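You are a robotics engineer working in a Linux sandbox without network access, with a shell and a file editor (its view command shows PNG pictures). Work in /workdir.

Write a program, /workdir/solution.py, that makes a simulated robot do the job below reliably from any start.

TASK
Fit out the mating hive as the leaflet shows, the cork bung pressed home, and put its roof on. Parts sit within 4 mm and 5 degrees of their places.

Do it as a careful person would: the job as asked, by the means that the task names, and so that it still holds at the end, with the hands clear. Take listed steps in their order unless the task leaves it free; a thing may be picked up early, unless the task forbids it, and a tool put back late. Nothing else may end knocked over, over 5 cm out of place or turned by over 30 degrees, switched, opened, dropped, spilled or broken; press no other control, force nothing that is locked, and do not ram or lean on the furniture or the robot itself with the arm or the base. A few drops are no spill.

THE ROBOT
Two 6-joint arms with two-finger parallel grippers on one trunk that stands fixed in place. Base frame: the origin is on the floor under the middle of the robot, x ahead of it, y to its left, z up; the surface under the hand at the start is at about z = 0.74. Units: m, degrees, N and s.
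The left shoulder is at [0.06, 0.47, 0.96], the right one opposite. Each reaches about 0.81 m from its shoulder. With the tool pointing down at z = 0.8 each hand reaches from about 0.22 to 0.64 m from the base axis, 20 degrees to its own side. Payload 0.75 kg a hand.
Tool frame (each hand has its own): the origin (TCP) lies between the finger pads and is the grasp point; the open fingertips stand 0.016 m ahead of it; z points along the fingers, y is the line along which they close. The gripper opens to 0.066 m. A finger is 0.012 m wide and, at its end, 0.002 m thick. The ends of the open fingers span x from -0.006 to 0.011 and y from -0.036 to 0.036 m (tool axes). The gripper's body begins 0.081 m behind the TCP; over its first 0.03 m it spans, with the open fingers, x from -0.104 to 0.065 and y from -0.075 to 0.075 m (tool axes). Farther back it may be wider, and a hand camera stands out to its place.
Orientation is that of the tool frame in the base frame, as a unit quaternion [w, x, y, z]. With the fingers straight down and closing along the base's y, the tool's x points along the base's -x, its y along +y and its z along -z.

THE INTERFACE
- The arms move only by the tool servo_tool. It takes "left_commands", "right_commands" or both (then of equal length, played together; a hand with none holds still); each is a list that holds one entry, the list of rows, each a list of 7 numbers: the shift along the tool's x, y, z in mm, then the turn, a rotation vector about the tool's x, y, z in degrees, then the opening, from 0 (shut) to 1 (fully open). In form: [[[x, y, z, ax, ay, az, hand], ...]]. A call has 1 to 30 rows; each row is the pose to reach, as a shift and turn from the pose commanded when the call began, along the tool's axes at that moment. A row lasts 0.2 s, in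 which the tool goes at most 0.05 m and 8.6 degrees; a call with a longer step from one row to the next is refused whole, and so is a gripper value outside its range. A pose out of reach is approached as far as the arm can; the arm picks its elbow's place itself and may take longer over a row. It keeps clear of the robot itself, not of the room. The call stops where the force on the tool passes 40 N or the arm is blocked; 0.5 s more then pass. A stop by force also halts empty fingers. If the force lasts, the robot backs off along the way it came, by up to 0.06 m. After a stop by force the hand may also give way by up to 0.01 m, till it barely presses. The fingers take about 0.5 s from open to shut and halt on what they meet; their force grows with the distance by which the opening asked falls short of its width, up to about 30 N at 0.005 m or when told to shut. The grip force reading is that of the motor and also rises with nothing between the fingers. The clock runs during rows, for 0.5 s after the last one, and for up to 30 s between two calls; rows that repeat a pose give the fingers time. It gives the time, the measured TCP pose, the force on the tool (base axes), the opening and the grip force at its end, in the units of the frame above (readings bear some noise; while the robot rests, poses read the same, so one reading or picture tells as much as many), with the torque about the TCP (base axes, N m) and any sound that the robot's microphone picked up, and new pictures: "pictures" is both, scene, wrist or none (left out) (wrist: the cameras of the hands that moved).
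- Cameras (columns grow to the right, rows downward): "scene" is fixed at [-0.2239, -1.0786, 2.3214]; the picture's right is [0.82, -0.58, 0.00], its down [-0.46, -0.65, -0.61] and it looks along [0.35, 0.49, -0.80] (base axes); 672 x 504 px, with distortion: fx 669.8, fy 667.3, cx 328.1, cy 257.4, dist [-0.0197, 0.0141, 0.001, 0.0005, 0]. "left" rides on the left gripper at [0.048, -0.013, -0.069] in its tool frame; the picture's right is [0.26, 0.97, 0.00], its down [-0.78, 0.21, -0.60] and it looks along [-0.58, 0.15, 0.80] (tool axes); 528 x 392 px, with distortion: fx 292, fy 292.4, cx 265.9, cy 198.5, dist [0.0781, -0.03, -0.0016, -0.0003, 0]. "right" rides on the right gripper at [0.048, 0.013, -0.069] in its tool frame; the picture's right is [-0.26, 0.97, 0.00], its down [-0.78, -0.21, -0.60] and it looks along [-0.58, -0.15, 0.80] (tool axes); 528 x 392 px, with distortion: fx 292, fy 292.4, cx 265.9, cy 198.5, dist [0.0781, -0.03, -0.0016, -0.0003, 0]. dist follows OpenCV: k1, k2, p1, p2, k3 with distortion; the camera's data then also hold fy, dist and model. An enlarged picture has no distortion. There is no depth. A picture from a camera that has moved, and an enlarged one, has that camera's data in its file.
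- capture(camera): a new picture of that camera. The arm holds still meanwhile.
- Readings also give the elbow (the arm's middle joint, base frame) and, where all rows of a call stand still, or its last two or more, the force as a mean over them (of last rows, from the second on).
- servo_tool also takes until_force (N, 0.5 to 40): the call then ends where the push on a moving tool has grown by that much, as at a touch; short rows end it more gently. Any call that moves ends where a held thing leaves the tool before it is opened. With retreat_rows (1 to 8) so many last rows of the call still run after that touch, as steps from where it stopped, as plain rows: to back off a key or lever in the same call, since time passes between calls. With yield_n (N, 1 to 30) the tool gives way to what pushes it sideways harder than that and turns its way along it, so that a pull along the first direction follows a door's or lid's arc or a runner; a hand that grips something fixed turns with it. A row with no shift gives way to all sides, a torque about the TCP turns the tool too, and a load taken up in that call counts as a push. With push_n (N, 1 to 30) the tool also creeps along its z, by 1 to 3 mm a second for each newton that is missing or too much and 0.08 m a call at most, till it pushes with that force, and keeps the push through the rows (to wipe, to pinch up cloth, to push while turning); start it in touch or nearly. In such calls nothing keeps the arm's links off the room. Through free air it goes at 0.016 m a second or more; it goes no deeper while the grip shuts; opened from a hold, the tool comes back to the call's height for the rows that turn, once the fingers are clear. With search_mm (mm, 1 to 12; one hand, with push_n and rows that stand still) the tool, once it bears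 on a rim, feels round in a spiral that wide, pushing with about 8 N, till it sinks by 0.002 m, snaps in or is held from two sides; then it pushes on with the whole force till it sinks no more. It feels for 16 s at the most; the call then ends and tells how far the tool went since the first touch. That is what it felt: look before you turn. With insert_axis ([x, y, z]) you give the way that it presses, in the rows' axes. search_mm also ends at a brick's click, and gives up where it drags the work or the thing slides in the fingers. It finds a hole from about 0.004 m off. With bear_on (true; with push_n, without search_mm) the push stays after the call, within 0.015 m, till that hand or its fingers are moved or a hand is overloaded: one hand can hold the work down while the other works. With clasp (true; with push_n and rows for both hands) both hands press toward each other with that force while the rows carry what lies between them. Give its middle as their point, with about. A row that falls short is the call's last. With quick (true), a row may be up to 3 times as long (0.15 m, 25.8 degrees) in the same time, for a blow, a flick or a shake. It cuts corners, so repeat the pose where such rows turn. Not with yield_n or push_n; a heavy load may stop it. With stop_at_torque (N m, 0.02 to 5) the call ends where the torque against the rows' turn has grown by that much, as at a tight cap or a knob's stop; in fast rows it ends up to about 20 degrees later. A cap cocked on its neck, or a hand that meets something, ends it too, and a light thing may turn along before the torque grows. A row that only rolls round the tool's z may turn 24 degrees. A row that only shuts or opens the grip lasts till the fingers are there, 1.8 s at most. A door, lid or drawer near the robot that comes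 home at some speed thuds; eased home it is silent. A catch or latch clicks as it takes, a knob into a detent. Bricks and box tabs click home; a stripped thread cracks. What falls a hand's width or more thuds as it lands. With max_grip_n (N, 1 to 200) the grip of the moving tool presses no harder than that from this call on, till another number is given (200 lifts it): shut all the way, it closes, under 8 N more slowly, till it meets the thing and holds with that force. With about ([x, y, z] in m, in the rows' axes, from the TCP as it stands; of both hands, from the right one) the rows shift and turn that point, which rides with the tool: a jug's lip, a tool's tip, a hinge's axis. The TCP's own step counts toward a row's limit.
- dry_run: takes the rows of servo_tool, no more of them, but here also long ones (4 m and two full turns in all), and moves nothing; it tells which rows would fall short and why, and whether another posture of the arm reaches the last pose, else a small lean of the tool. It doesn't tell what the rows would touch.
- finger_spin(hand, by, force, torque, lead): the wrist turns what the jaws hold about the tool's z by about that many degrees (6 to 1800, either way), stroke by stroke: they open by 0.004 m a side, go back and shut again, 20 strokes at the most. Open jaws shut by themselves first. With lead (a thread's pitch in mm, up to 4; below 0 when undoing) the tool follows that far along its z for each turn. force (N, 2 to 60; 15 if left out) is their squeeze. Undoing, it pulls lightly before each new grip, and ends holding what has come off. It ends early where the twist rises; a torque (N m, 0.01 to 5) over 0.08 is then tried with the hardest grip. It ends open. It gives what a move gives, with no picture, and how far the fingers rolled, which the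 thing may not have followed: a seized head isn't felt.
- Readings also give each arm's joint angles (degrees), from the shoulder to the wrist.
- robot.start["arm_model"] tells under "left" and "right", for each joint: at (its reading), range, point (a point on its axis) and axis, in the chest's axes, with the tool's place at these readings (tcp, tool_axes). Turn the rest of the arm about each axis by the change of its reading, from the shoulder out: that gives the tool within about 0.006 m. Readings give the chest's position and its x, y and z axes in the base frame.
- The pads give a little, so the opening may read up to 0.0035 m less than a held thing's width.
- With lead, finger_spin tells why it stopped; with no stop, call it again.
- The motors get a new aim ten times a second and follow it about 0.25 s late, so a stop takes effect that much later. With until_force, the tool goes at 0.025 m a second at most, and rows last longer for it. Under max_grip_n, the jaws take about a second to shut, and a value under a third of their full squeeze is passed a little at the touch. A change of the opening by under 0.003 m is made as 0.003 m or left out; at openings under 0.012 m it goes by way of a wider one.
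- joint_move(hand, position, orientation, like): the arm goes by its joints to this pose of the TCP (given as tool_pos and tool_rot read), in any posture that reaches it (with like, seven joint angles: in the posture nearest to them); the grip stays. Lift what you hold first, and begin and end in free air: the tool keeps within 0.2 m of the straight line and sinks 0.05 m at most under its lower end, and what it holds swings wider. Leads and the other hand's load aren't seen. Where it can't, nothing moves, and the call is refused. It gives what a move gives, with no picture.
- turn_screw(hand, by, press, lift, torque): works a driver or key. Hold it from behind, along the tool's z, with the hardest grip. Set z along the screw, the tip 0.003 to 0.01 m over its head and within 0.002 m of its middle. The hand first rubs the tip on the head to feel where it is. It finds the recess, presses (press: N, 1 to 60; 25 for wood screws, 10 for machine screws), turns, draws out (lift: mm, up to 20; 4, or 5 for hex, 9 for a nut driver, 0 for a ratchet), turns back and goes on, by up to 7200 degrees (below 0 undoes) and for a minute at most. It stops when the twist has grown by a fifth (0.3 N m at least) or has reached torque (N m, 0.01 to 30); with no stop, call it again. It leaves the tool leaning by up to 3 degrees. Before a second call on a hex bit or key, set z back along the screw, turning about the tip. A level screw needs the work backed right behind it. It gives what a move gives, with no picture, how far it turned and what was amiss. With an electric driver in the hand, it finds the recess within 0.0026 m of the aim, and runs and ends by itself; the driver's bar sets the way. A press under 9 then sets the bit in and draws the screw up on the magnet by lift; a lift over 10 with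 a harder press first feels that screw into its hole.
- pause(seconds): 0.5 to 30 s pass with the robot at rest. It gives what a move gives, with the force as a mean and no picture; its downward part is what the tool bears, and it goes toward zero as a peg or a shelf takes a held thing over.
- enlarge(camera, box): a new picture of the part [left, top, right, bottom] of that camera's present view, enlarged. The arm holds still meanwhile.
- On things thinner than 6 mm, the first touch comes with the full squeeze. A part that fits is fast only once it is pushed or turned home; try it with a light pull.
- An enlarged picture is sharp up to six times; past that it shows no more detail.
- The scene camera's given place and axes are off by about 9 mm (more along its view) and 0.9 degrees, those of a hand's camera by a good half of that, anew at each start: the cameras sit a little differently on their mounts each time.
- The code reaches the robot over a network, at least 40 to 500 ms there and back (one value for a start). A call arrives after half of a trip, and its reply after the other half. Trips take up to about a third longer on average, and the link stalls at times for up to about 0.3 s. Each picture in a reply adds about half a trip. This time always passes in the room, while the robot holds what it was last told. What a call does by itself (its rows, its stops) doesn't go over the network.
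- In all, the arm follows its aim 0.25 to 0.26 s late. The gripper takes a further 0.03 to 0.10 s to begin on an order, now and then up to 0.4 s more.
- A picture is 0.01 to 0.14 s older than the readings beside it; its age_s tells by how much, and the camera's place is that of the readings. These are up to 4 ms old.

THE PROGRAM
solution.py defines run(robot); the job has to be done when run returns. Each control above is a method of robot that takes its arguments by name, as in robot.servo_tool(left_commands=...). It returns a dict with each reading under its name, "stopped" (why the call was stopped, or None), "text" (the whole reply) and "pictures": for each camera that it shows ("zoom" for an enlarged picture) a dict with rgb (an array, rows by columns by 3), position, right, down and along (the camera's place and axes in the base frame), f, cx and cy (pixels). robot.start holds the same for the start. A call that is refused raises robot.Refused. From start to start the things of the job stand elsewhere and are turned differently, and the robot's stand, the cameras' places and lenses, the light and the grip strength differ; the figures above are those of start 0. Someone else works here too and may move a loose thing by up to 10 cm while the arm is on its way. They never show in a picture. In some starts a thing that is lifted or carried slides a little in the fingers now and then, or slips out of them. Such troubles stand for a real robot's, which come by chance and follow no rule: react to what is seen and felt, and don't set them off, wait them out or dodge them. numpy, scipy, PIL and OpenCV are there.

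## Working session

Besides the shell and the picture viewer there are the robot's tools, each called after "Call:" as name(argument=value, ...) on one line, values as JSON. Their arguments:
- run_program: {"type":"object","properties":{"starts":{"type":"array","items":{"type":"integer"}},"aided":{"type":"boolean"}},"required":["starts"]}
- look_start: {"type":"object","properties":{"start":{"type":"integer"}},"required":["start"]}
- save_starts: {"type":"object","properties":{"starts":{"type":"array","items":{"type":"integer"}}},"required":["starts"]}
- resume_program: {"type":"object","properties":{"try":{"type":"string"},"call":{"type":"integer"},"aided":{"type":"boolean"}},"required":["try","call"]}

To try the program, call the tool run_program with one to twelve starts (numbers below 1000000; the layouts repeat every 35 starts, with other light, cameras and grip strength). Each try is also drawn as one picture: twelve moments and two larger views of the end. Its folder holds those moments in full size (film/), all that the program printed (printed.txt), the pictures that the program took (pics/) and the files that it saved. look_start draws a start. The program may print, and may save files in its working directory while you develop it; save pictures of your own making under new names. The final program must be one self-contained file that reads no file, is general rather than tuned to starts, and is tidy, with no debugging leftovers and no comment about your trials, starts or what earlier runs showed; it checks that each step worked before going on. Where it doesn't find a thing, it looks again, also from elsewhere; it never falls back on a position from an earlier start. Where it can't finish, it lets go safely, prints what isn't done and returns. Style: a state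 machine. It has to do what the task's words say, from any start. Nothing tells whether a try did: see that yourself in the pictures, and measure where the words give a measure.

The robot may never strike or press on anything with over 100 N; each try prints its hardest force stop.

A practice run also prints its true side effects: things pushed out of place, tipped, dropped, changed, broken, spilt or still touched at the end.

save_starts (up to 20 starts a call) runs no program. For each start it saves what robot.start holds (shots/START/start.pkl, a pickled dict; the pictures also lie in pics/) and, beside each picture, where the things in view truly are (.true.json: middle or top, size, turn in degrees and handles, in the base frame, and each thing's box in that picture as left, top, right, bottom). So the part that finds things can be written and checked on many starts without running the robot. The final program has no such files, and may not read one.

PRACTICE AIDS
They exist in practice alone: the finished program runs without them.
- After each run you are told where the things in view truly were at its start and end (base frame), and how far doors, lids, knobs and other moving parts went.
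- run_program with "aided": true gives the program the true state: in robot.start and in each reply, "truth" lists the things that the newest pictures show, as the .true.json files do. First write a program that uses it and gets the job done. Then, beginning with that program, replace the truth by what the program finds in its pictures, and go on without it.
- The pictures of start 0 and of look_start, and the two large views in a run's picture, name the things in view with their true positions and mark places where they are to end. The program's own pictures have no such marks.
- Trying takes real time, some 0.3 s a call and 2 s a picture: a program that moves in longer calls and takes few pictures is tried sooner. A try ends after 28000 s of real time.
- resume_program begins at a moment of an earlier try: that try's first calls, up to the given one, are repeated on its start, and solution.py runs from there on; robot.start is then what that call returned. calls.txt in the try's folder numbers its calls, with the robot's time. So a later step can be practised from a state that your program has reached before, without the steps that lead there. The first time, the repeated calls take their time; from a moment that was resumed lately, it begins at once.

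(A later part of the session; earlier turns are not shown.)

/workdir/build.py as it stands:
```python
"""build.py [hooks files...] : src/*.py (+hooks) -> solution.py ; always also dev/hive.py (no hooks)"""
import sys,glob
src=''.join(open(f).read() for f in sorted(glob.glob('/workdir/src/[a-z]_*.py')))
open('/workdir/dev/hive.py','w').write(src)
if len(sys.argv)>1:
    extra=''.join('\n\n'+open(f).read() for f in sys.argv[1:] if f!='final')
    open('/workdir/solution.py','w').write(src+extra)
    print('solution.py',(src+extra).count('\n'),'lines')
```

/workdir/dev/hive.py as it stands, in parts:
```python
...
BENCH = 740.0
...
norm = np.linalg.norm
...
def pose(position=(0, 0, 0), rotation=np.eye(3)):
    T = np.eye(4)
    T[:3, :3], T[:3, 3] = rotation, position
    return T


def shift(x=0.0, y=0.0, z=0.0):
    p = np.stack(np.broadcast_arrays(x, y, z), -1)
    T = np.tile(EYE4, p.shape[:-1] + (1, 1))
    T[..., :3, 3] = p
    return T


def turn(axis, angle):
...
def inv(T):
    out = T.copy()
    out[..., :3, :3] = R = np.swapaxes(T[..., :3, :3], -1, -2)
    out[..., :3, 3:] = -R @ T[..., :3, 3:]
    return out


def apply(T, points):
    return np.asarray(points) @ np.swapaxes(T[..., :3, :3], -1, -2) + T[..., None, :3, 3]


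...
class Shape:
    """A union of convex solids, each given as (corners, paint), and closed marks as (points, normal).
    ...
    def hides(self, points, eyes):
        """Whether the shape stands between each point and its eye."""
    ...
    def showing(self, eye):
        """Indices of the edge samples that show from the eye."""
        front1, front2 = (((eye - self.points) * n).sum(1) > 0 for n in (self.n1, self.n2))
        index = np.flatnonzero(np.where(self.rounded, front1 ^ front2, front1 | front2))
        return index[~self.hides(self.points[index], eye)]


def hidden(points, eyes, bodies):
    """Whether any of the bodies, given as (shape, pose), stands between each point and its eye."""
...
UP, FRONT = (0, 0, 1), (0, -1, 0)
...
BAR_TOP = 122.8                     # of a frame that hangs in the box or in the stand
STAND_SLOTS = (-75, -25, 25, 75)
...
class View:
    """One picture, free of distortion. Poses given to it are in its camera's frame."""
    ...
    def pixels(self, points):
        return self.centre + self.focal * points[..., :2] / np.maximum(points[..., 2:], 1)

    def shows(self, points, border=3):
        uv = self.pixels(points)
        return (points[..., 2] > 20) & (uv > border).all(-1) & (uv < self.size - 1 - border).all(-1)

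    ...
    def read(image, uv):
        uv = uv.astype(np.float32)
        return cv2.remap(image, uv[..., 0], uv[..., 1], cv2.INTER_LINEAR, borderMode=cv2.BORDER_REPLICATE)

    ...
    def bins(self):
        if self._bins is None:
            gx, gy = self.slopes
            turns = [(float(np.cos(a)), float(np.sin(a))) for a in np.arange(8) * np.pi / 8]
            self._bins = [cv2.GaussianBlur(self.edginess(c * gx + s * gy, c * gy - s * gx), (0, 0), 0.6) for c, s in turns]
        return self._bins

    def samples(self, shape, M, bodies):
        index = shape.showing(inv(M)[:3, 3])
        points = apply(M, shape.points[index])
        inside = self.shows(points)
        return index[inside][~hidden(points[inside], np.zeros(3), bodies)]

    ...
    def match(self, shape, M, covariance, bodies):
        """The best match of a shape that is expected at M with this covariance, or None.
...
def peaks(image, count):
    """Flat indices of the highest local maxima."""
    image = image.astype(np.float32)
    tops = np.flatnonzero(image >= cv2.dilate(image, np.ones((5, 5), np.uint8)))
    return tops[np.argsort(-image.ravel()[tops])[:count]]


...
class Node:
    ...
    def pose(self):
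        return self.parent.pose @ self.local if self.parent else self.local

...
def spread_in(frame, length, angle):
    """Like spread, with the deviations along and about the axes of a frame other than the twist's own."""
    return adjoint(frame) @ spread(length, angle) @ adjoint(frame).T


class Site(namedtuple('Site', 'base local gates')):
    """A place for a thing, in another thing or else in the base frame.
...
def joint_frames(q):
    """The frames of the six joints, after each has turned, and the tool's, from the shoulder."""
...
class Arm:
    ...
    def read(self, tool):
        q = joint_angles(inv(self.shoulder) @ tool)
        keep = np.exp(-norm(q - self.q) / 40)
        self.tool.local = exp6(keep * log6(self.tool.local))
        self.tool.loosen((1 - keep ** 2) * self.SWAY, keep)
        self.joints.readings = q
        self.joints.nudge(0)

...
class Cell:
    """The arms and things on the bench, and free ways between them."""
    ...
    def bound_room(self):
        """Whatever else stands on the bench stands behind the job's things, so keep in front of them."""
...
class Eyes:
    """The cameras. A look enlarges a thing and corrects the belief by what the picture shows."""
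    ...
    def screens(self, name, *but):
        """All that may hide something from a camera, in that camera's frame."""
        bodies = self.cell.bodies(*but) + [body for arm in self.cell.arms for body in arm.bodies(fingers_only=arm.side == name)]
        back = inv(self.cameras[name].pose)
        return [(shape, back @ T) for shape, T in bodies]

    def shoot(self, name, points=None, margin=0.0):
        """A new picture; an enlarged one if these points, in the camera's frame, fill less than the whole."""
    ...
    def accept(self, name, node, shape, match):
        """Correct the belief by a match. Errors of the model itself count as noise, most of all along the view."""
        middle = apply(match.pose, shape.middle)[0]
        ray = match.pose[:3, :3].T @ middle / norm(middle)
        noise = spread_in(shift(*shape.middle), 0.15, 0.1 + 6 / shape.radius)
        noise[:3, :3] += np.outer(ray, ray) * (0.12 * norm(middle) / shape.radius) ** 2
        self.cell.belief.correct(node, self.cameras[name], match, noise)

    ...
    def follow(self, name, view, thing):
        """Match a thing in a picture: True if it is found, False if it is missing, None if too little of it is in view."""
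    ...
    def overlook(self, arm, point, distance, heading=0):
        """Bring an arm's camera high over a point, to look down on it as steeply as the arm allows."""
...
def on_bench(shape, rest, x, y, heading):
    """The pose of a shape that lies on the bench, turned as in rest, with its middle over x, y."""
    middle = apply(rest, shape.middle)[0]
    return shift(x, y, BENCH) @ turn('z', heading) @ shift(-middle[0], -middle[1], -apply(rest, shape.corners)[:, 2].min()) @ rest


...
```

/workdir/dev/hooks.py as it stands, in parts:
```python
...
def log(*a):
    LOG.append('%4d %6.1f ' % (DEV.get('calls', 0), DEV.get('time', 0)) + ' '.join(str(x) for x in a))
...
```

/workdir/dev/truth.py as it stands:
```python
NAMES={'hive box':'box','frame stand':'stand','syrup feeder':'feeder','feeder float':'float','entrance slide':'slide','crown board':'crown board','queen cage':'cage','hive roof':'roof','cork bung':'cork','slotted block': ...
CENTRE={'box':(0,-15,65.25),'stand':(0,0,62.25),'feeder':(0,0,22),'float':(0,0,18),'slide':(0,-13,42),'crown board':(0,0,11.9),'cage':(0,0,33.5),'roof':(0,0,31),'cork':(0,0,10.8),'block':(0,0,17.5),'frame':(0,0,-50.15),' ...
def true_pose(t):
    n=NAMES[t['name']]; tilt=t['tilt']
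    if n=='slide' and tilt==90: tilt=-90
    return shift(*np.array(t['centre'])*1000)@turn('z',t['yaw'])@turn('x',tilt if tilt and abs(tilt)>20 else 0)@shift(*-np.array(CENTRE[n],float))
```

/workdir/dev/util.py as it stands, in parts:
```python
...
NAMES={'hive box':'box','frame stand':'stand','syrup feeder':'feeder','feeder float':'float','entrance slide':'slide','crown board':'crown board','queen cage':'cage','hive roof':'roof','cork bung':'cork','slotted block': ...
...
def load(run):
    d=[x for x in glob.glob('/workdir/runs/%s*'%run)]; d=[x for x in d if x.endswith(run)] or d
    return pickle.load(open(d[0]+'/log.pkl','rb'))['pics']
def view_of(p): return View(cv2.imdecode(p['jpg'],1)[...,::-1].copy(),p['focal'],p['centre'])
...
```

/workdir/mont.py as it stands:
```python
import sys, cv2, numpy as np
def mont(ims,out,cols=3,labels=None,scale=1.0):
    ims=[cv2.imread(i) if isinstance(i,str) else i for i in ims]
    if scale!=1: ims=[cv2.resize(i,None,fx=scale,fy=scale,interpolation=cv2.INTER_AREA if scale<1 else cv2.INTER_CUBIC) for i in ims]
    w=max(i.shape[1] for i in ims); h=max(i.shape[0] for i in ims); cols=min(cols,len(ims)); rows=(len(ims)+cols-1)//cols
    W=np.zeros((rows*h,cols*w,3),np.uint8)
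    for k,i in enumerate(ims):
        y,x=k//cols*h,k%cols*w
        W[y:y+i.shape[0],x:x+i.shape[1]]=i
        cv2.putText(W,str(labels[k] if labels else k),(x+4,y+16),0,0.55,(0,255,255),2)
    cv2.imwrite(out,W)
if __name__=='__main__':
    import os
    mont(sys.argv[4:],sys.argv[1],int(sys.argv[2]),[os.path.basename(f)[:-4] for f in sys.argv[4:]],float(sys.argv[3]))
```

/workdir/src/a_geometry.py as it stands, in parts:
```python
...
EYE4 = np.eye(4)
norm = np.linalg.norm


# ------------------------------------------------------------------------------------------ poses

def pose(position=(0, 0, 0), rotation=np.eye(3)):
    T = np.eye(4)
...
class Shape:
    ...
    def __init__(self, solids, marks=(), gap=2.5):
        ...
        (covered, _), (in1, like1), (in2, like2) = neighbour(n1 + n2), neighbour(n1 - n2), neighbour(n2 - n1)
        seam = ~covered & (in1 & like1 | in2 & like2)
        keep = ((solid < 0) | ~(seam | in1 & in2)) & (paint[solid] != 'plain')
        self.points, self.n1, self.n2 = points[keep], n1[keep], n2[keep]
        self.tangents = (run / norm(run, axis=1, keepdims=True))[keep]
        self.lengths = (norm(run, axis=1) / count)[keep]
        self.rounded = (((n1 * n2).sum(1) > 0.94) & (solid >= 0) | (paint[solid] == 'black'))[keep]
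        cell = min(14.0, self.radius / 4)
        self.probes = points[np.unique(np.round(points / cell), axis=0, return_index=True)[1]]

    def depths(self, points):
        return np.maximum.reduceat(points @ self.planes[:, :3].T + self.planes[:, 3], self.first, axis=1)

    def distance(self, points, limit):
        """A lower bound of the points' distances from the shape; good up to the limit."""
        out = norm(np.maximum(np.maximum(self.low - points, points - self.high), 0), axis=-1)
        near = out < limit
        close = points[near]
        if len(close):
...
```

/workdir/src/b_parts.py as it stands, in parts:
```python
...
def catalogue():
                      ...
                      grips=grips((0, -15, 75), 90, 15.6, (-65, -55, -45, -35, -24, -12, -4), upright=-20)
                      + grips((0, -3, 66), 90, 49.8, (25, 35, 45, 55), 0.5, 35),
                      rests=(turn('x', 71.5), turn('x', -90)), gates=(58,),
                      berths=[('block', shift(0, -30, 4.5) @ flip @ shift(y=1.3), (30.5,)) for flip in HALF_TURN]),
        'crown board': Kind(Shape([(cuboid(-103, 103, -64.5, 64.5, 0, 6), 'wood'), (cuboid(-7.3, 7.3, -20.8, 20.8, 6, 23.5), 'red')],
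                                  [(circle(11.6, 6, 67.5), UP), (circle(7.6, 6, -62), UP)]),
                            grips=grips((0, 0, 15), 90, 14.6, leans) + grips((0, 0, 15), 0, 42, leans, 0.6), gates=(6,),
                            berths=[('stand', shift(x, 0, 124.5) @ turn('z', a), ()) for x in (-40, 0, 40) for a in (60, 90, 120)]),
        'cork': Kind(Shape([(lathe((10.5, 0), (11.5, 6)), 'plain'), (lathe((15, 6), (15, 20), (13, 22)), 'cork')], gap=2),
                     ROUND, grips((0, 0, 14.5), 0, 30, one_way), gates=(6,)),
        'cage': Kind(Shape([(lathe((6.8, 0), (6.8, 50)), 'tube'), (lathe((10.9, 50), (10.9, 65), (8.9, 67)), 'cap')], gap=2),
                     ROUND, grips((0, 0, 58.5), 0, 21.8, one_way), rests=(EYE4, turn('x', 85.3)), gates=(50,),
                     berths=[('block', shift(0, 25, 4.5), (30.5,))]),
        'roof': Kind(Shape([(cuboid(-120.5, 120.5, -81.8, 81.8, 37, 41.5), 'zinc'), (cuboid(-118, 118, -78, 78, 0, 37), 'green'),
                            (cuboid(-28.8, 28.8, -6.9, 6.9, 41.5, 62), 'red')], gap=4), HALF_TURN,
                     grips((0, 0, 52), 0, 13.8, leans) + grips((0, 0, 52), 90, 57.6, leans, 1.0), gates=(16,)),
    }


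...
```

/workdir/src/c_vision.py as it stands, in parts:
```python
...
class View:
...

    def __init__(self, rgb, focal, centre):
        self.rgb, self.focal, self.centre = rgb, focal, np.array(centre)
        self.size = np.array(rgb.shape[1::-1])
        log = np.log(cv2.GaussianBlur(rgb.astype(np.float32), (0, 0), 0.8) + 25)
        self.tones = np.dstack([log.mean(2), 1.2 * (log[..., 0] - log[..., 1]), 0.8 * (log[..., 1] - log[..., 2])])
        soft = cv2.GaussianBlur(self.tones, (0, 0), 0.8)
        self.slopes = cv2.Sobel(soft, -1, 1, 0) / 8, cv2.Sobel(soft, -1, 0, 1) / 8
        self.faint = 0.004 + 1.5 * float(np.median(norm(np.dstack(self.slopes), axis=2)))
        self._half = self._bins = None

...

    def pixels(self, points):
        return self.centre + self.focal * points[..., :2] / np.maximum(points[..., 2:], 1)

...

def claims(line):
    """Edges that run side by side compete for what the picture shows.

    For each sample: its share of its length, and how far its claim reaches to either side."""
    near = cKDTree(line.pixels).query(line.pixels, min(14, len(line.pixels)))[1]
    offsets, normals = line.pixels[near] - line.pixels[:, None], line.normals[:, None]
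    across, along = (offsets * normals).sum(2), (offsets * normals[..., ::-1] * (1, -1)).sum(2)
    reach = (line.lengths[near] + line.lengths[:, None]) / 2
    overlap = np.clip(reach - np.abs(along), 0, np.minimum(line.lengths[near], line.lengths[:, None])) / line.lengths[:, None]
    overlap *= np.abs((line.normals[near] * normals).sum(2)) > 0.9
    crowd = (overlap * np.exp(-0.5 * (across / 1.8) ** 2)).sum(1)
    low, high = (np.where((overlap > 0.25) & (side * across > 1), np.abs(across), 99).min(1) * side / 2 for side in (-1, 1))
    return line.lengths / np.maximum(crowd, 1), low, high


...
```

View /workdir/pics/a.png

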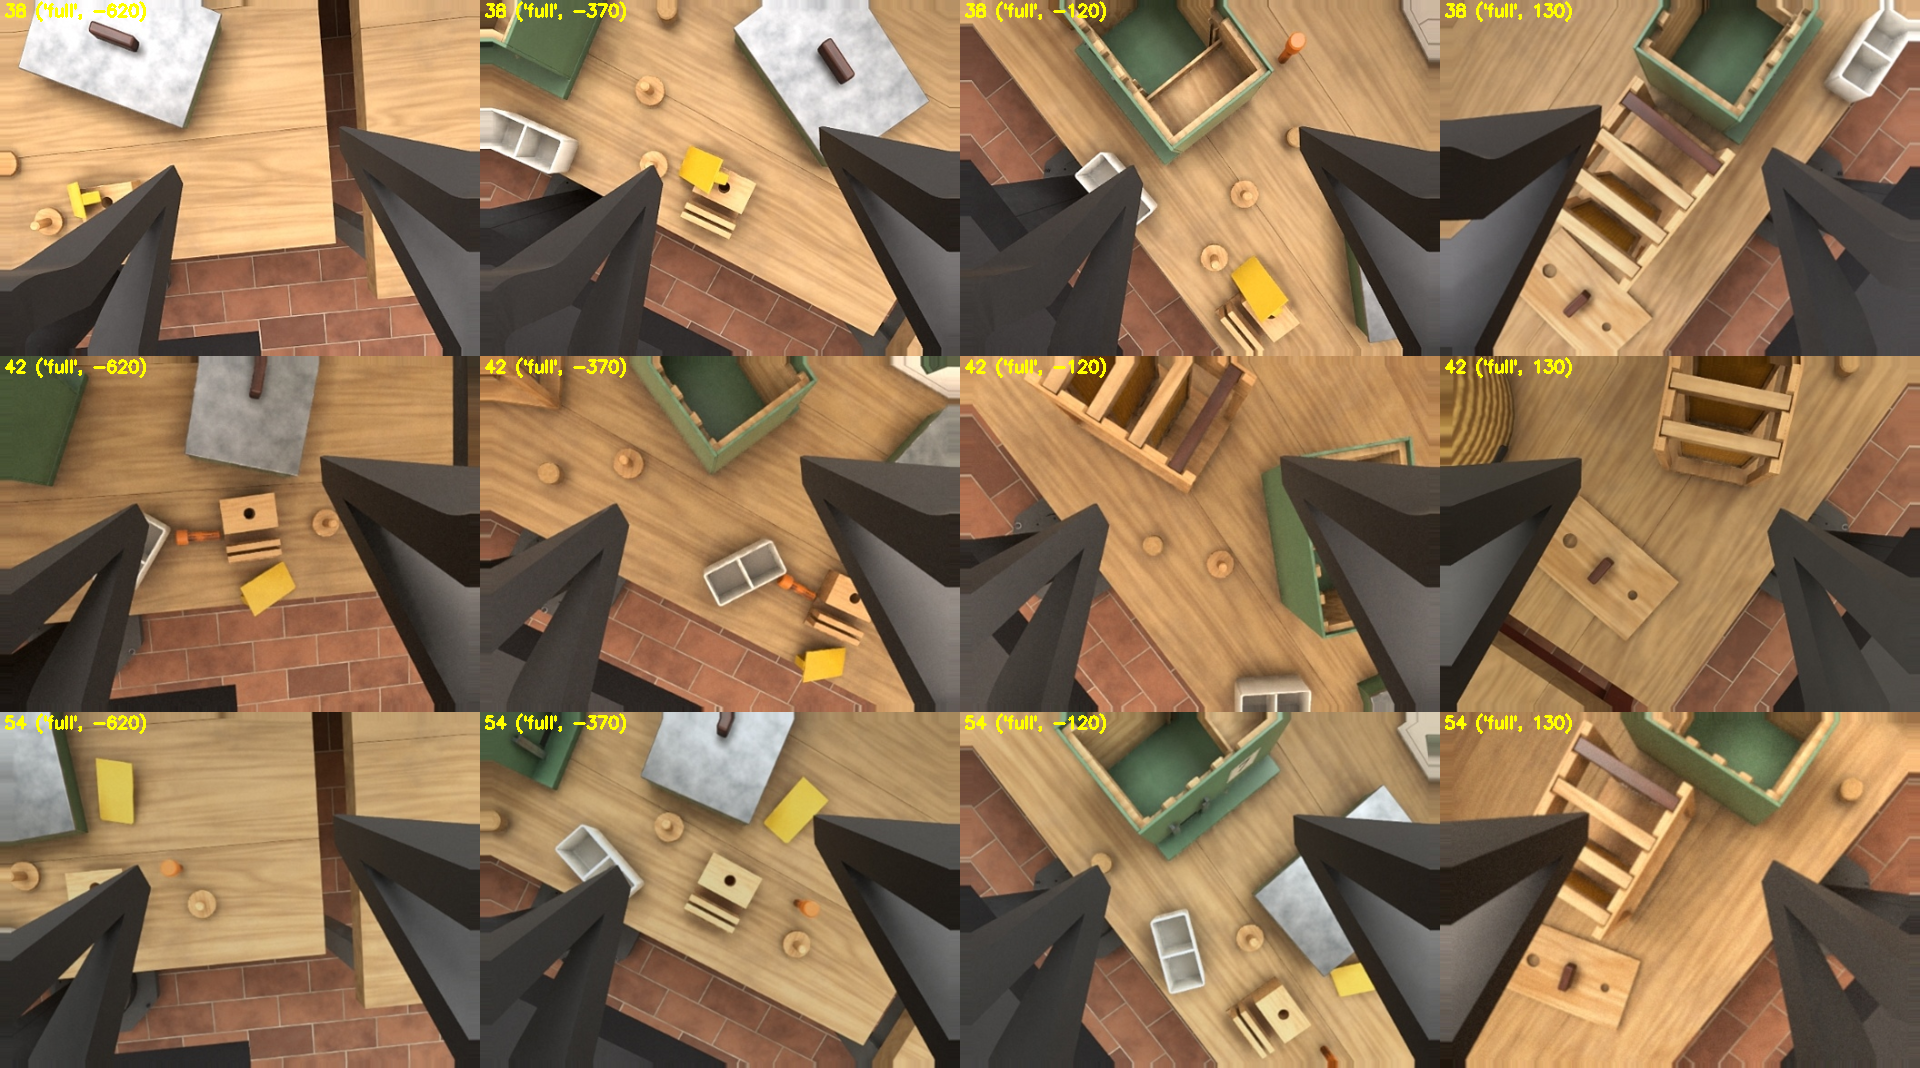

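```bash
cd /workdir && cat > src/h_find.py <<'EOF'


# ---------------------------------------------------------------------------------------- finding

class Chart:
    """A picture redrawn as seen from straight above, for any height over the bench."""

    def __init__(self, view, camera, screens, area, step):
        self.view, self.step, self.levels = view, step, {}
        self.x, self.y = np.meshgrid(np.arange(*area[0], step), np.arange(*area[1], step))
        self.back, self.free = inv(camera), np.ones(view.rgb.shape[:2], np.uint8)
        for shape, M in screens:
            for corners, _ in shape.solids:
                points = apply(M, corners)
                if points[:, 2].max() > 20:
                    outline = cv2.convexHull(np.clip(view.pixels(points), -9000, 9000).astype(np.int32))
                    cv2.fillConvexPoly(self.free, outline, 0)
        self.free = cv2.erode(self.free, np.ones((5, 5), np.uint8), borderValue=0).astype(np.float32)
        coarseness = step * view.focal / (camera[2, 3] - BENCH)
        self.rgb = cv2.GaussianBlur(view.rgb.astype(np.float32), (0, 0), 0.35 * coarseness)

    def level(self, height):
        """The edginess in eight directions, and last where the view is free, for edges at this height."""
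        if height not in self.levels:
            uv = self.view.pixels(apply(self.back, np.dstack([self.x, self.y, np.full(self.x.shape, BENCH + height)])))
            free = View.read(self.free, uv)
            layers = [layer * free for layer in View(View.read(self.rgb, uv), 1, (0, 0)).bins()] + [free]
            self.levels[height] = np.pad(layers, ((0, 0), (60, 60), (60, 60)))
        return self.levels[height]

    def candidates(self, shape, rest, headings, count):
        """The merits and poses of the likeliest places for a shape that lies on the bench."""
        T = on_bench(shape, rest, 0, 0, 0)
        eyes = apply(inv(T), [(0, 0, 9000), (3000, 0, 9000), (-3000, 0, 9000), (0, 3000, 9000), (0, -3000, 9000)])
        index = shape.showing(eyes[0])
        covered = sum(shape.hides(shape.points[index], eye).astype(int) for eye in eyes[1:])
        index = index[(covered == 0) & (np.abs(shape.tangents[index] @ T[2, :3]) < 0.75)]
        run = np.cumsum(shape.lengths[index])
        index = index[np.searchsorted(run, np.linspace(0, run[-1], 72, endpoint=False))]
        (rows, columns), best, facing = self.x.shape, np.full(self.x.shape, -1.0), np.zeros(self.x.shape)
        for heading in headings:
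            T = on_bench(shape, rest, 0, 0, heading)
            points, tangents = apply(T, shape.points[index]), shape.tangents[index] @ T[:3, :3].T
            directions = np.round(np.arctan2(tangents[:, 0], -tangents[:, 1]) * 8 / np.pi).astype(int) % 8
            heights = np.round((points[:, 2] - BENCH) / (3 * self.step)) * 3 * self.step
            total = np.zeros((2, rows, columns), np.float32)
            for (u, v), k, height in zip(np.round(points[:, :2] / self.step).astype(int) + 60, directions, heights):
                total += self.level(height)[k::8 - k][:2, v:v + rows, u:u + columns]
            merit = total[0] / np.maximum(total[1], 0.7 * len(index))
            facing[merit > best] = heading
            best = np.maximum(best, merit)
        return [(best.flat[k], on_bench(shape, rest, self.x.flat[k], self.y.flat[k], facing.flat[k])) for k in peaks(best, count)]


class Finder:
    def __init__(self, cell, eyes):
        self.cell, self.eyes = cell, eyes
EOF
python3 build.py && cat > dev/t_find.py <<'EOF'
from util import *
import types
def survey_data(s,run='012'):
    D=pickle.load(open(f'/workdir/runs/{run}_start{s}/log.pkl','rb'))['data']; tail=D.pop()
    truth={}
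    for d in D:
        for t in d['truth'] or []: truth[t['name'],tuple(np.round(t['centre'],2))]=t
    cell=Cell(types.SimpleNamespace(start=tail['start']))
    for a,m in zip(cell.arms,tail['mounts']): a.camera.local=m
    return cell,D,[t for t in truth.values() if t['name'] in NAMES]
def pose_arms(cell,d):
    for a,q in zip(cell.arms,d['q']): a.read(a.shoulder@joint_frames(q)[-1])
if __name__=='__main__':
  for s in map(int,sys.argv[1:]):
    cell,D,truth=survey_data(s); eyes=Eyes(cell); K={t.name:t for t in cell.things}
    st=K['stand'].shape; fr=K['frame'].shape
    loaded=Shape(st.solids+[(apply(shift(x,0,BAR_TOP),c),p) for x in STAND_SLOTS for c,p in fr.solids],gap=4)
    out={}; t0=time.time()
    for d in D:
        if d['tag'][0]!='full' or d['camera']=='scene': continue
        pose_arms(cell,d); view=view_of(d); C=eyes.cameras[d['camera']].pose; screens=eyes.screens(d['camera']); y=d['tag'][1]
        charts={st:Chart(view,C,screens,((220,780),(y-330,y+330)),st) for st in (1.7,4)}
        for n in ('box','stand','roof','crown board','block','feeder','slide','float','cork','cage'):
            kind=K[n].kind; shape=loaded if n=='stand' else kind.shape; step=4 if shape.radius>100 else 1.7
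            tr=[apply(true_pose(t),shape.middle)[0] for t in truth if NAMES[t['name']]==n]
            for rest in kind.rests+((turn('x',41),) if n=='slide' else ()):
                span=360//len(kind.symmetry) if rest[2,2]>.99 else 360
                hs=np.arange(0,span,np.degrees(2.5*step/shape.radius)) if span>20 else [0]
                for m,T in charts[step].candidates(shape,rest,hs,3):
                    e=min([norm((apply(T,shape.middle)[0]-p)[:2]) for p in tr]+[999])
                    out.setdefault(n,[]).append((m,e,y))
    print(s,'%.0fs'%(time.time()-t0))
    for n,v in out.items():
        v.sort(reverse=True); print('  %-7s'%n[:7],' '.join('%.2f%s'%(m,'*%d'%e if e<50 else '') for m,e,y in v[:9]))
EOF
cd dev && python3 t_find.py 38 42 54
```

```text
38 26s
  box     0.47*4 0.43 0.40*28 0.38 0.37 0.36 0.36 0.36 0.36
  stand   0.44*5 0.37*3 0.33 0.33*45 0.33*35 0.31 0.24 0.23 0.22
  roof    0.64*9 0.58*9 0.47 0.47 0.46 0.45 0.44 0.39 0.39
  crown b 0.37 0.37 0.36 0.36 0.36*7 0.34 0.34 0.34 0.33
  block   0.58*10 0.54*48 0.50*11 0.43*25 0.41 0.41*23 0.39 0.38 0.38
  feeder  0.56*16 0.52 0.50 0.48*16 0.45*36 0.44 0.44*22 0.44 0.44
  slide   0.61*11 0.56 0.55 0.54 0.54 0.53 0.53 0.53 0.53
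  float   0.51*11 0.43*11 0.40*12 0.39*10 0.38*23 0.33 0.32 0.30 0.30
  cork    0.54*8 0.43 0.39 0.39 0.37 0.37 0.37 0.36 0.36
  cage    0.83 0.83 0.81 0.80 0.79 0.79 0.79 0.79 0.78
42 22s
  box     0.39 0.34 0.34 0.31 0.31 0.30 0.29 0.28 0.28
  stand   0.35*7 0.31*6 0.31 0.31*15 0.29*44 0.25 0.21 0.20 0.20
  roof    0.45*16 0.42 0.35 0.34 0.34 0.32 0.32 0.31 0.31
  crown b 0.45*12 0.43*8 0.35 0.33 0.32 0.31 0.31 0.30 0.30
  block   0.69*15 0.61*22 0.50*38 0.45*21 0.45 0.43 0.43 0.43 0.43
  feeder  0.54*15 0.44 0.43 0.41 0.41 0.40 0.40 0.38 0.37
  slide   0.70 0.70 0.62 0.61*17 0.58 0.58 0.57 0.56 0.56
  float   0.44*16 0.44*15 0.44*21 0.34*28 0.31 0.29 0.28 0.28 0.28
  cork    0.49*15 0.48*18 0.44 0.44*12 0.41 0.39 0.39 0.37 0.36
  cage    0.84 0.82 0.82 0.81 0.81 0.80 0.79 0.79 0.78
54 24s
  box     0.37 0.35 0.35 0.33 0.32 0.31*1 0.31 0.31 0.30
  stand   0.37*7 0.32 0.27 0.22 0.21 0.21 0.20 0.19 0.19
  roof    0.44 0.42*4 0.38*24 0.38 0.35 0.35 0.35*6 0.35 0.33
  crown b 0.36 0.36*15 0.34 0.33 0.33 0.32 0.31 0.30 0.30
  block   0.73*5 0.69*8 0.49 0.49*25 0.48 0.47*9 0.46*9 0.46 0.45
  feeder  0.62*6 0.56 0.53 0.50*11 0.49 0.42 0.40 0.40 0.39
  slide   0.72 0.63 0.63 0.62 0.61 0.61*5 0.60 0.59 0.59
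  float   0.56*7 0.50*4 0.50*6 0.47*6 0.44*6 0.38 0.33 0.29 0.28
  cork    0.49*2 0.46*4 0.44 0.43*17 0.41 0.41 0.40 0.39 0.38
  cage    0.82 0.82 0.82 0.81 0.81 0.80 0.78 0.77 0.77
```

```bash
cd /workdir/dev && cat > t_tones.py <<'EOF'
from t_find import *
S=(35,36,38,40,41,42,44,45,48,49,52,54)
PTS={'box':{'green floor':[(-40,0,12),(0,10,12),(-60,-10,12)],'green board':[(0,-88,12),(50,-88,12),(-90,-88,12)],'green rim':[(0,67.5,130.5),(0,-67.5,130.5),(106,0,130.5),(-106,0,130.5)],'shelf':[(67,0,77)]},
'roof':{'zinc':[(70,40,41.5),(-70,-40,41.5),(70,-40,41.5),(-70,40,41.5)],'red':[(0,0,62),(15,0,62),(-15,0,62)]},'crown board':{'wood':[(40,40,6),(-40,-40,6),(40,-40,6)],'red':[(0,0,23.5),(0,10,23.5),(0,-10,23.5)]},
'feeder':{'white':[(0,25,4),(0,-25,4),(10,25,4),(-10,-25,4)]},'slide':{'yellow':[(0,0,30),(15,0,50),(-15,0,50)]},'cage':{'cap':[(0,0,62)],'tube':[(0,0,25)]},'cork':{'cork':[(0,0,22),(5,0,22),(0,5,22)]},'float':{'wood':[(15,0,8),(-15,0,8),(0,15,8),(0,-15,8)]},
'block':{'wood':[(25,25,35),(-25,25,35)]},'excluder':{'red':[(0,0,0),(0,30,0),(0,-30,0)]},'frame':{'wood':[(0,0,0),(0,30,0),(0,-30,0)]}}
out={};G={}
for s in S[int(sys.argv[1])::2]:
    cell,D,truth=survey_data(s); eyes=Eyes(cell); K={t.name:t for t in cell.things}
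    for d in D:
        if d['tag'][0]!='full' or d['camera']=='scene': continue
        pose_arms(cell,d); view=view_of(d); C=eyes.cameras[d['camera']].pose; screens=eyes.screens(d['camera']); y=d['tag'][1]
        ch=Chart(view,C,screens,((300,700),(y-250,y+250)),8); uv=view.pixels(apply(inv(C),np.dstack([ch.x,ch.y,ch.x*0+BENCH]))); ok=View.read(ch.free,uv)>.9
        bench=np.median(View.read(view.tones,uv)[ok],0); out.setdefault(('bench',''),[]).append(bench)
        for t in truth:
            n=NAMES[t['name']]
            if n not in PTS: continue
            M=inv(C)@true_pose(t); sh=K[n].shape; p=apply(M,sh.middle)
            if not view.shows(p,30)[0] or hidden(p,np.zeros(3),screens)[0] or abs(t['centre'][1]*1000-y)>250: continue
            m=view.match(sh,M,spread_in(pose(rotation=true_pose(t)[:3,:3].T),(10,10,4),(1.5,1.5,2)),screens)
            if not m or m.score<.45: continue
            G[s,d['tag'],t['name'],tuple(t['centre'])]=m.pose,m.score
            for paint,P in PTS[n].items():
                p=apply(m.pose,P); v=view.shows(p)&~hidden(p,np.zeros(3),screens+([(sh,m.pose)] if n in('box',) else []))
                if v.any(): out.setdefault((n,paint),[]).append(np.median(View.read(view.tones,view.pixels(p[v])[None])[0],0)-bench)
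pickle.dump((out,G),open('/tmp/tones%s.pkl'%sys.argv[1],'wb'))
EOF
(python3 t_tones.py 0 & python3 t_tones.py 1; wait); python3 - <<'EOF'
import pickle,numpy as np
np.set_printoptions(precision=2,suppress=True)
a,b=(pickle.load(open('/tmp/tones%d.pkl'%k,'rb')) for k in (0,1))
for k in a[0]:
    v=np.array(a[0][k]+b[0].get(k,[])); print('%-28s'%str(k),len(v),*np.percentile(v,[3,50,97],axis=0).T)
G={**a[1],**b[1]}; sc={}
for k,(M,s) in G.items(): sc.setdefault(k[2],[]).append(s)
for k,v in sc.items(): print(k,len(v),np.percentile(v,[3,20,50,97]))
EOF
```

```text
('bench', '')                60 [4.93 5.12 5.35] [0.14 0.24 0.32] [0.2  0.25 0.31]
('slide', 'yellow')          14 [-0.12  0.03  0.2 ] [-0.19 -0.06  0.02] [0.1  0.48 0.68]
('roof', 'zinc')             17 [-0.01  0.24  0.36] [-0.25 -0.24 -0.15] [-0.27 -0.24 -0.22]
('roof', 'red')              17 [-0.56 -0.28 -0.06] [-0.1  -0.04  0.15] [-0.22 -0.2  -0.15]
('block', 'wood')            18 [0.07 0.23 0.34] [-0.19 -0.04  0.02] [-0.09  0.01  0.18]
('frame', 'wood')            52 [0.19 0.31 0.41] [-0.25 -0.07 -0.01] [-0.15 -0.03 -0.  ]
('excluder', 'red')          17 [-0.42 -0.34  0.2 ] [-0.06  0.1   0.16] [-0.2  -0.15 -0.06]
('crown board', 'wood')      17 [-0.01  0.03  0.09] [0.02 0.04 0.06] [0.02 0.04 0.06]
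('crown board', 'red')       15 [-0.48 -0.45 -0.34] [0.07 0.12 0.15] [-0.17 -0.15 -0.13]
('float', 'wood')            35 [-0.05  0.08  0.26] [-0.03  0.05  0.08] [0.01 0.04 0.06]
('box', 'green floor')       12 [-0.53 -0.37 -0.03] [-0.42 -0.39 -0.34] [-0.12 -0.06 -0.05]
('box', 'green board')       6 [-0.41 -0.26 -0.12] [-0.42 -0.38 -0.34] [-0.14 -0.08 -0.06]
('box', 'green rim')         12 [-0.01  0.09  0.2 ] [-0.42 -0.37 -0.24] [-0.11 -0.07 -0.05]
('box', 'shelf')             9 [-0.01  0.09  0.24] [-0.01  0.01  0.04] [0.   0.02 0.03]
('feeder', 'white')          15 [-0.12  0.01  0.23] [-0.19 -0.17 -0.14] [-0.18 -0.17 -0.15]
('cage', 'cap')              8 [-0.08  0.01  0.31] [0.05 0.17 0.32] [0.02 0.18 0.23]
('cage', 'tube')             8 [-0.66 -0.1   0.02] [0.08 0.38 0.5 ] [0.19 0.32 0.43]
('cork', 'cork')             15 [0.   0.14 0.35] [-0.12  0.02  0.03] [-0.02  0.03  0.05]
entrance slide 14 [0.62 0.65 0.67 0.78]
hive roof 17 [0.62 0.69 0.74 0.79]
slotted block 18 [0.64 0.67 0.69 0.74]
comb frame 52 [0.5  0.58 0.65 0.78]
queen excluder 17 [0.48 0.55 0.61 0.68]
crown board 17 [0.62 0.66 0.69 0.72]
feeder float 35 [0.51 0.53 0.56 0.63]
hive box 12 [0.48 0.52 0.59 0.64]
syrup feeder 15 [0.5  0.57 0.59 0.7 ]
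queen cage 8 [0.49 0.5  0.53 0.62]
cork bung 16 [0.49 0.52 0.57 0.62]
```

```bash
cd /workdir && cat > /tmp/e.py <<'EOF'
s=open('/workdir/src/a_geometry.py').read()
s=s.replace('''        self.probes = points[np.unique(np.round(points / cell), axis=0, return_index=True)[1]]
''','''        self.probes = points[np.unique(np.round(points / cell), axis=0, return_index=True)[1]]

    def spots(self):
        """For each paint of known colour, a dozen points inside the solids that bear it."""
        inside = {}
        for corners, paint in self.solids:
            inside.setdefault(paint, []).extend((corners + corners.mean(0)) / 2)
        return {paint: np.array(points)[np.linspace(0, len(points) - 1, 12).astype(int)]
                for paint, points in inside.items() if paint in TINTS}
''')
s=s.replace('''norm = np.linalg.norm
''','''norm = np.linalg.norm

# How paints differ from the bench's wood in brightness, in red over green and in green over blue.
TINTS = {'wood': (0.15, -0.02, 0), 'green': (-0.25, -0.39, -0.07), 'zinc': (0.2, -0.23, -0.24), 'red': (-0.35, 0.07, -0.17),
         'white': (0.03, -0.17, -0.17), 'yellow': (0.03, -0.07, 0.45), 'orange': (-0.05, 0.27, 0.24)}
''')
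open('/workdir/src/a_geometry.py','w').write(s)
s=open('/workdir/src/b_parts.py').read()
s=s.replace("(13, 22)), 'cork')","(13, 22)), 'wood')").replace("'tube')","'orange')").replace("'cap')","'orange')").replace("0, 37), 'green')","0, 37), 'skirt')")
open('/workdir/src/b_parts.py','w').write(s)
s=open('/workdir/src/c_vision.py').read()
s=s.replace('''    def __init__(self, rgb, focal, centre):''','''    def __init__(self, rgb, focal=1.0, centre=(0, 0)):''')
s=s.replace('''    def pixels(self, points):''','''    def wood(self):
        """The tones of the bench."""
        tones = self.tones[::4, ::4].reshape(-1, 3)
        woody = (np.abs(tones[:, 1:] - (0.23, 0.26)) < (0.15, 0.11)).all(1)
        return np.median(tones[woody] if woody.mean() > 0.05 else tones, axis=0)

    def pixels(self, points):''')
s=s.replace('''def claims(line):''','''def likeness(tint, paint):
    """How much more a colour, given as its difference from the bench's, is like the paint than the bench is."""
    own = np.array(TINTS[paint], np.float32)
    scale = np.float32([0.35, 1, 1]) / np.float32(0.11 + 0.2 * norm(own[1:]))
    like, bench = (np.exp(-0.5 * ((scale * (colour - own)) ** 2).sum(-1)) for colour in (tint, 0))
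    return (like - bench) * (0.4 if paint == 'wood' else 1)


def claims(line):''')
open('/workdir/src/c_vision.py','w').write(s)
EOF
python3 /tmp/e.py; cat > src/h_find.py <<'EOF'


# ---------------------------------------------------------------------------------------- finding

class Chart:
    """A picture redrawn as seen from straight above, for any height over the bench."""
    RIM = 45

    def __init__(self, view, camera, screens, area, step):
        self.view, self.step, self.levels, self.wood = view, step, {}, view.wood()
        self.x, self.y = np.meshgrid(*(np.arange(low - self.RIM * step, high + self.RIM * step, step) for low, high in area))
        self.back, free = inv(camera), np.ones(view.rgb.shape[:2], np.uint8)
        for shape, M in screens:
            for corners, _ in shape.solids:
                points = apply(M, corners)
                if points[:, 2].max() > 20:
                    cv2.fillConvexPoly(free, cv2.convexHull(np.clip(view.pixels(points), -9000, 9000).astype(np.int32)), 0)
        self.free = cv2.erode(free, np.ones((5, 5), np.uint8), borderValue=0).astype(np.float32)
        self.rgb = cv2.GaussianBlur(view.rgb.astype(np.float32), (0, 0), 0.35 * step * view.focal / (camera[2, 3] - BENCH))

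    def layer(self, height, key):
        """For one height: where the view is free, the edginess in a direction (0 to 7), or the likeness to a paint."""
        if height not in self.levels:
            uv = self.view.pixels(apply(self.back, np.dstack([self.x, self.y, np.full(self.x.shape, BENCH + height)])))
            flat, free = View(View.read(self.rgb, uv)), View.read(self.free, uv)
            flat.faint = FAINT
            self.levels[height] = {'free': free, 'tint': flat.tones - self.wood, **{k: free * b for k, b in enumerate(flat.bins())}}
        level = self.levels[height]
        if key not in level:
            level[key] = level['free'] * likeness(level['tint'], key)
        return level[key]

    def mean(self, points, keys):
        """The mean of these layers at the points, for every shift of the points over the chart."""
        rows, columns = np.array(self.x.shape) - 2 * self.RIM
        total, free = np.zeros((2, rows, columns), np.float32)
        heights = np.round((points[:, 2] - BENCH) / (4 * self.step)) * 4 * self.step
        for (u, v), height, key in zip(np.round(points[:, :2] / self.step).astype(int) + self.RIM, heights, keys):
            total += self.layer(height, key)[v:v + rows, u:u + columns]
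            free += self.layer(height, 'free')[v:v + rows, u:u + columns]
        return total / np.maximum(free, 0.7 * len(points))

    def candidates(self, shape, rest, span):
        """The merits and poses of the likeliest places of a shape that lies on the bench at a heading within the span."""
        T = on_bench(shape, rest, 0, 0, 0)
        eyes = apply(inv(T), [(0, 0, 9000), (3000, 0, 9000), (-3000, 0, 9000), (0, 3000, 9000), (0, -3000, 9000)])
        index = shape.showing(eyes[0])
        covered = np.any([shape.hides(shape.points[index], eye) for eye in eyes[1:]], 0)
        index = index[~covered & (np.abs(shape.tangents[index] @ T[2, :3]) < 0.75)]
        run, spots = np.cumsum(shape.lengths[index]), shape.spots()
        index = index[np.searchsorted(run, np.linspace(0, run[-1], 60, endpoint=False))]
        headings, merits = np.arange(0, span, np.degrees(3 * self.step / shape.radius)), []
        for heading in headings:
            T = on_bench(shape, rest, 0, 0, heading)
            tangents = shape.tangents[index] @ T[:3, :3].T
            directions = np.round(np.arctan2(tangents[:, 0], -tangents[:, 1]) * 8 / np.pi).astype(int) % 8
            merits.append(self.mean(apply(T, shape.points[index]), directions)
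                          + 0.3 * sum(self.mean(apply(T, points), [paint] * len(points)) for paint, points in spots.items()))
        best, facing = np.max(merits, 0), np.argmax(merits, 0)
        x, y = (a[self.RIM:-self.RIM, self.RIM:-self.RIM] for a in (self.x, self.y))
        return [(best.flat[k], on_bench(shape, rest, x.flat[k], y.flat[k], headings[facing.flat[k]])) for k in peaks(best, 4)]


class Finder:
    def __init__(self, cell, eyes):
        self.cell, self.eyes = cell, eyes
import os
FAINT=float(os.environ.get('FAINT',.02))
EOF
python3 build.py; cd dev; python3 - <<'EOF'
s=open('t_find.py').read()
s=s.replace("hs=np.arange(0,span,np.degrees(2.5*step/shape.radius)) if span>20 else [0]\n","span=span if span>20 else 1\n").replace("rest,hs,3)","rest,span)").replace("((220,780),(y-330,y+330))","((260,740),(y-260,y+260))")
s=s.replace("fr.solids]","(K['excluder'].shape if x==75 else fr).solids]").replace("span=360//len(kind.symmetry) if","span=360//len(kind.symmetry) if")
s=s.replace("v[:9]","v[:7]")
open('t_find.py','w').write(s)
EOF
(FAINT=.02 python3 t_find.py 38 42 54 > /tmp/o1 & FAINT=.04 python3 t_find.py 38 42 54 > /tmp/o2; wait); paste /tmp/o1 /tmp/o2 | column -t -s$'\t'
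```

```text
bash: column: command not found
```

```bash
paste /tmp/o1 /tmp/o2 | expand -t 64
```

```text
38 17s                                                          38 17s
  box     0.57*5 0.52 0.50*30 0.44 0.43 0.43 0.42*10              box     0.50*5 0.46 0.44*28 0.39 0.39 0.38*10 0.37
  stand   0.52*2 0.52*19 0.35 0.35*24 0.34 0.33 0.32              stand   0.48*2 0.46*19 0.32*24 0.31 0.29 0.29 0.29
  roof    1.02*5 0.97*22 0.48 0.48 0.47 0.47 0.45                 roof    0.95*5 0.89*22 0.44 0.42 0.41 0.41 0.40
  crown b 0.62*5 0.45 0.44 0.40 0.35 0.34 0.33                    crown b 0.53*5 0.40 0.38 0.37 0.30 0.29 0.28
  block   0.55*9 0.37 0.37 0.36 0.36*14 0.36*22 0.35              block   0.49*9 0.32 0.31*22 0.30 0.30 0.30*24 0.29
  feeder  0.75*13 0.68*13 0.65*19 0.59*34 0.58*28 0.56 0.53*4     feeder  0.68*13 0.61*13 0.56*18 0.52*34 0.49 0.49*4 0.46*15
  slide   0.80*13 0.69*11 0.63*16 0.60*17 0.58*13 0.57*12 0.57    slide   0.71*12 0.62*11 0.56*14 0.54*17 0.52*13 0.52*12 0.52*5
  float   0.53*11 0.43*9 0.42*9 0.41*11 0.33 0.33 0.30            float   0.43*11 0.34*11 0.34*9 0.33*9 0.27 0.25 0.25
  cork    0.56*8 0.39 0.39 0.39 0.38 0.36 0.34                    cork    0.47*7 0.32 0.31 0.31 0.30 0.28 0.27*9
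  cage    0.88 0.86 0.86 0.85 0.83 0.83 0.83                      cage    0.80 0.78 0.77 0.76 0.75 0.74 0.74
42 19s                                                          42 19s
  box     0.38*18 0.38*42 0.38 0.36*45 0.36 0.35*45 0.35          box     0.33*42 0.33*18 0.32 0.31*45 0.31*33 0.31*45 0.29
  stand   0.49*11 0.41*28 0.35 0.35 0.35 0.32 0.32                stand   0.45*11 0.37*28 0.31 0.30 0.30 0.28 0.28
  roof    0.78*14 0.61*43 0.43 0.42 0.41 0.41 0.39                roof    0.72*14 0.57*43 0.39 0.38 0.36 0.35 0.33
  crown b 0.69*8 0.64*6 0.34 0.33 0.32 0.31 0.30                  crown b 0.59*8 0.55*6 0.29 0.28 0.28 0.26 0.26
  block   0.73*15 0.62*23 0.41*19 0.40 0.40*22 0.39*31 0.39*33    block   0.66*15 0.55*23 0.35*19 0.34*22 0.34 0.33*23 0.33*31
  feeder  0.70*15 0.70*18 0.44 0.43 0.41 0.41 0.40                feeder  0.63*15 0.62*16 0.39 0.38 0.38 0.37 0.37
  slide   0.86*17 0.72 0.69*15 0.69 0.65 0.64 0.62                slide   0.78*17 0.63*15 0.63 0.61 0.59 0.59 0.57
  float   0.49*16 0.48*16 0.48*19 0.29*29 0.29 0.29 0.26          float   0.39*19 0.38*16 0.38*16 0.24 0.22*29 0.22 0.21
  cork    0.55*15 0.54*18 0.42 0.37 0.36 0.36 0.35                cork    0.44*15 0.44*18 0.33 0.29 0.28 0.28 0.28
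  cage    0.88 0.86 0.86 0.83 0.83 0.82 0.82                      cage    0.81 0.80 0.79 0.75 0.75 0.75 0.75
54 20s                                                          54 20s
  box     0.51*30 0.47 0.47*5 0.42 0.42 0.41 0.41                 box     0.46*30 0.42 0.41*5 0.36 0.35 0.35 0.35
  stand   0.44*11 0.38 0.36 0.34 0.33 0.33 0.32                   stand   0.39*11 0.33 0.31 0.29 0.29 0.28 0.27
  roof    0.73*4 0.64*28 0.55*11 0.50 0.47 0.47 0.46              roof    0.68*4 0.58*28 0.50*8 0.46 0.42*25 0.41 0.41
  crown b 0.65*17 0.43 0.35 0.35 0.35 0.33 0.32                   crown b 0.55*17 0.37 0.32 0.31 0.31 0.29 0.27
  block   0.72*4 0.46 0.45 0.44*25 0.42*9 0.42 0.40               block   0.64*4 0.40 0.39*25 0.37 0.36*9 0.34*35 0.34*19
  feeder  0.82*2 0.69*11 0.51 0.50*44 0.47*39 0.46 0.46           feeder  0.73*2 0.60*11 0.44 0.43*44 0.41 0.41 0.41*39
  slide   0.86*5 0.86*6 0.74 0.72*8 0.69 0.67*10 0.66*8           slide   0.77*6 0.77*5 0.64 0.64*8 0.60 0.59*10 0.59*8
  float   0.55*7 0.54*5 0.51*6 0.47*5 0.30 0.28 0.28              float   0.45*5 0.44*7 0.41*6 0.38*5 0.23 0.22 0.22
  cork    0.48*17 0.47*4 0.39 0.35 0.34 0.34 0.34                 cork    0.38*5 0.38*17 0.30 0.29 0.29 0.27 0.26
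  cage    0.84 0.84 0.83 0.83 0.83 0.82 0.82                      cage    0.76 0.75 0.75 0.75 0.75 0.74 0.73
```

```bash
cd /workdir && cat > /tmp/e.py <<'EOF'
s=open('/workdir/src/h_find.py').read()
s=s[:s.index('class Finder:')]
s=s.replace("flat.faint = FAINT","flat.faint = 0.02")
s=s.replace('''        covered = np.any([shape.hides(shape.points[index], eye) for eye in eyes[1:]], 0)
''','''        outside = (shape.points + shape.n1 + shape.n2)[index]
        covered = np.any([shape.hides(outside, eye) for eye in eyes[1:]], 0)
''')
s+='''class Finder:
    """Finds things whose places are not known, in pictures from above."""
    BENCH_AREA = (240, 800), (-850, 680)
    STATIONS = (-620, 400, 130, -370, -120)
    ROUNDS = (520, 440, 0), (420, 340, 25), (620, 380, -25)     # where along x, from how far, from which side

    def __init__(self, cell, eyes):
        self.cell, self.eyes = cell, eyes

    def missing(self):
        """The things that are not known and stand in nothing else, the largest first."""
        return sorted((thing for thing in self.cell.things if not (thing.site or thing.holder)), key=lambda thing: -thing.shape.radius)

    def assembly(self, thing):
        """The shape of a thing together with what rests in it."""
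        inside = [part for part in self.cell.things if part.parent is thing]
        solids = [(apply(part.local, corners), paint) for part in inside for corners, paint in part.shape.solids]
        return Shape(thing.shape.solids + solids, thing.shape.marks, 4) if inside else thing.shape

    def try_at(self, name, view, shape, T, size):
        """The merit and the match of a shape near a pose; the merit counts its edges and its colours."""
        M, screens = inv(self.eyes.cameras[name].pose) @ T, self.eyes.screens(name)
        covariance = spread_in(inv(T) @ shift(*apply(T, shape.middle)[0]), size * np.array([1, 1, 1.5]), size * np.array([0.8, 0.8, 1]))
        match = view.match(shape, M, covariance, screens)
        if not match or len(view.samples(shape, match.pose, screens)) < 0.55 * len(shape.showing(inv(match.pose)[:3, 3])):
            return 0, None
        colours = [likeness(View.read(view.tones, view.pixels(apply(match.pose, points))[None]) - view.wood(), paint).mean()
                   - 0.3 * (paint != 'wood') for paint, points in shape.spots().items()]
        return match.score + 0.3 * sum(min(colour, 0) for colour in colours), match

    def spot(self, name, view, thing, area):
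        """Search a picture for a thing on the bench, and enlarge the best candidate. Tell whether it is there."""
        shape, camera = self.assembly(thing), self.eyes.cameras[name]
        chart = Chart(view, camera.pose, self.eyes.screens(name), area, 4.0 if shape.radius > 100 else 1.7)
        candidates = []
        for rest in thing.kind.rests + thing.kind.falls:
            folds = len(thing.kind.symmetry) if abs(rest[2, 2]) > 0.99 else 1
            candidates += chart.candidates(shape, rest, 360 / folds if folds < 3 else 1)
        tries = [T for merit, T in sorted(candidates, key=lambda c: -c[0])[:4] if merit > 0.33]
        if shape.radius > 100 and len(thing.kind.symmetry) == 1:
            tries += [T @ turn('z', 180) for T in tries[:2]]
        merit, match = max((self.try_at(name, view, shape, T, chart.step + 1) for T in tries), key=lambda t: t[0], default=(0, None))
        if merit < Eyes.GOOD:
            return False
        T = camera.pose @ match.pose
        merit, match = self.try_at(name, self.eyes.shoot(name, apply(match.pose, shape.corners), 15), shape, T, 1.5)
        if merit < Eyes.GOOD + 0.06:
            return False
        T = camera.pose @ match.pose
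        thing.rest(Site(None, settled(thing, T), ()), 60)
        self.eyes.accept(name, thing, shape, match.about(inv(camera.pose) @ thing.pose, inv(camera.pose) @ T))
        return True

    def scan(self, name, x, y, reach):
        """Take a picture; follow the big things in it, and search this part of it for the missing ones."""
        view = self.eyes.shoot(name)
        for thing in self.cell.things:
            if thing.site and not thing.site.base and thing.shape.radius > 60:
                self.eyes.follow(name, view, thing)
        area = [np.clip((middle - reach, middle + reach), *limits) for middle, limits in zip((x, y), self.BENCH_AREA)]
        absent = set()
        for thing in self.missing():
            if thing.name not in absent and not self.spot(name, view, thing, area):
                absent.add(thing.name)
        self.cell.bound_room()

    def look_down(self, x, y, distance, heading):
        arm = self.cell.arms[int(y < 0)]
        self.eyes.overlook(arm, np.array([x, y, BENCH]), distance, heading)
        self.scan(arm.side, x, y, 0.7 * distance)

    def search(self, near=None):
        """Look for the missing things, first near this point, then all over the bench and from other sides."""
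        views = [(x, y, distance, heading) for x, distance, heading in self.ROUNDS for y in self.STATIONS]
        if near is not None:
            views[:0] = [(*near[:2], distance, heading) for _, distance, heading in self.ROUNDS[:2]]
        for view in views:
            if self.missing():
                with suppress(Stuck):
                    self.look_down(*view)


def settled(thing, T):
    """The pose nearest to T in which the thing lies on the bench."""
    up = min((rest[2, :3] for rest in thing.kind.rests + thing.kind.falls), key=lambda up: norm(up - T[2, :3]))
    if abs(up[2]) < 0.99:
        up = T[2, :3]
    axis = np.cross(T[:3, :3] @ up, UP)
    rotation = pose(rotation=Rotation.from_rotvec(axis).as_matrix() @ T[:3, :3])
    return on_bench(thing.shape, rotation, *apply(T, thing.shape.middle)[0, :2], 0)
'''
open('/workdir/src/h_find.py','w').write(s)
EOF
python3 /tmp/e.py; grep -n "Match\|\.pull" src/*.py
```

```text
src/c_vision.py:5:Match = namedtuple('Match', 'pose score evidence information pull')
src/c_vision.py:127:        return Match(M, np.average(support, weights=lengths), lengths @ (support - 0.25), information, pull + information @ drift)
src/d_belief.py:24:            step = gain @ (match.pull - match.information @ bend) - total
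src/f_cell.py:154:        """Match a thing in a picture: True if it is found, False if it is missing, None if too little of it is in view."""
```

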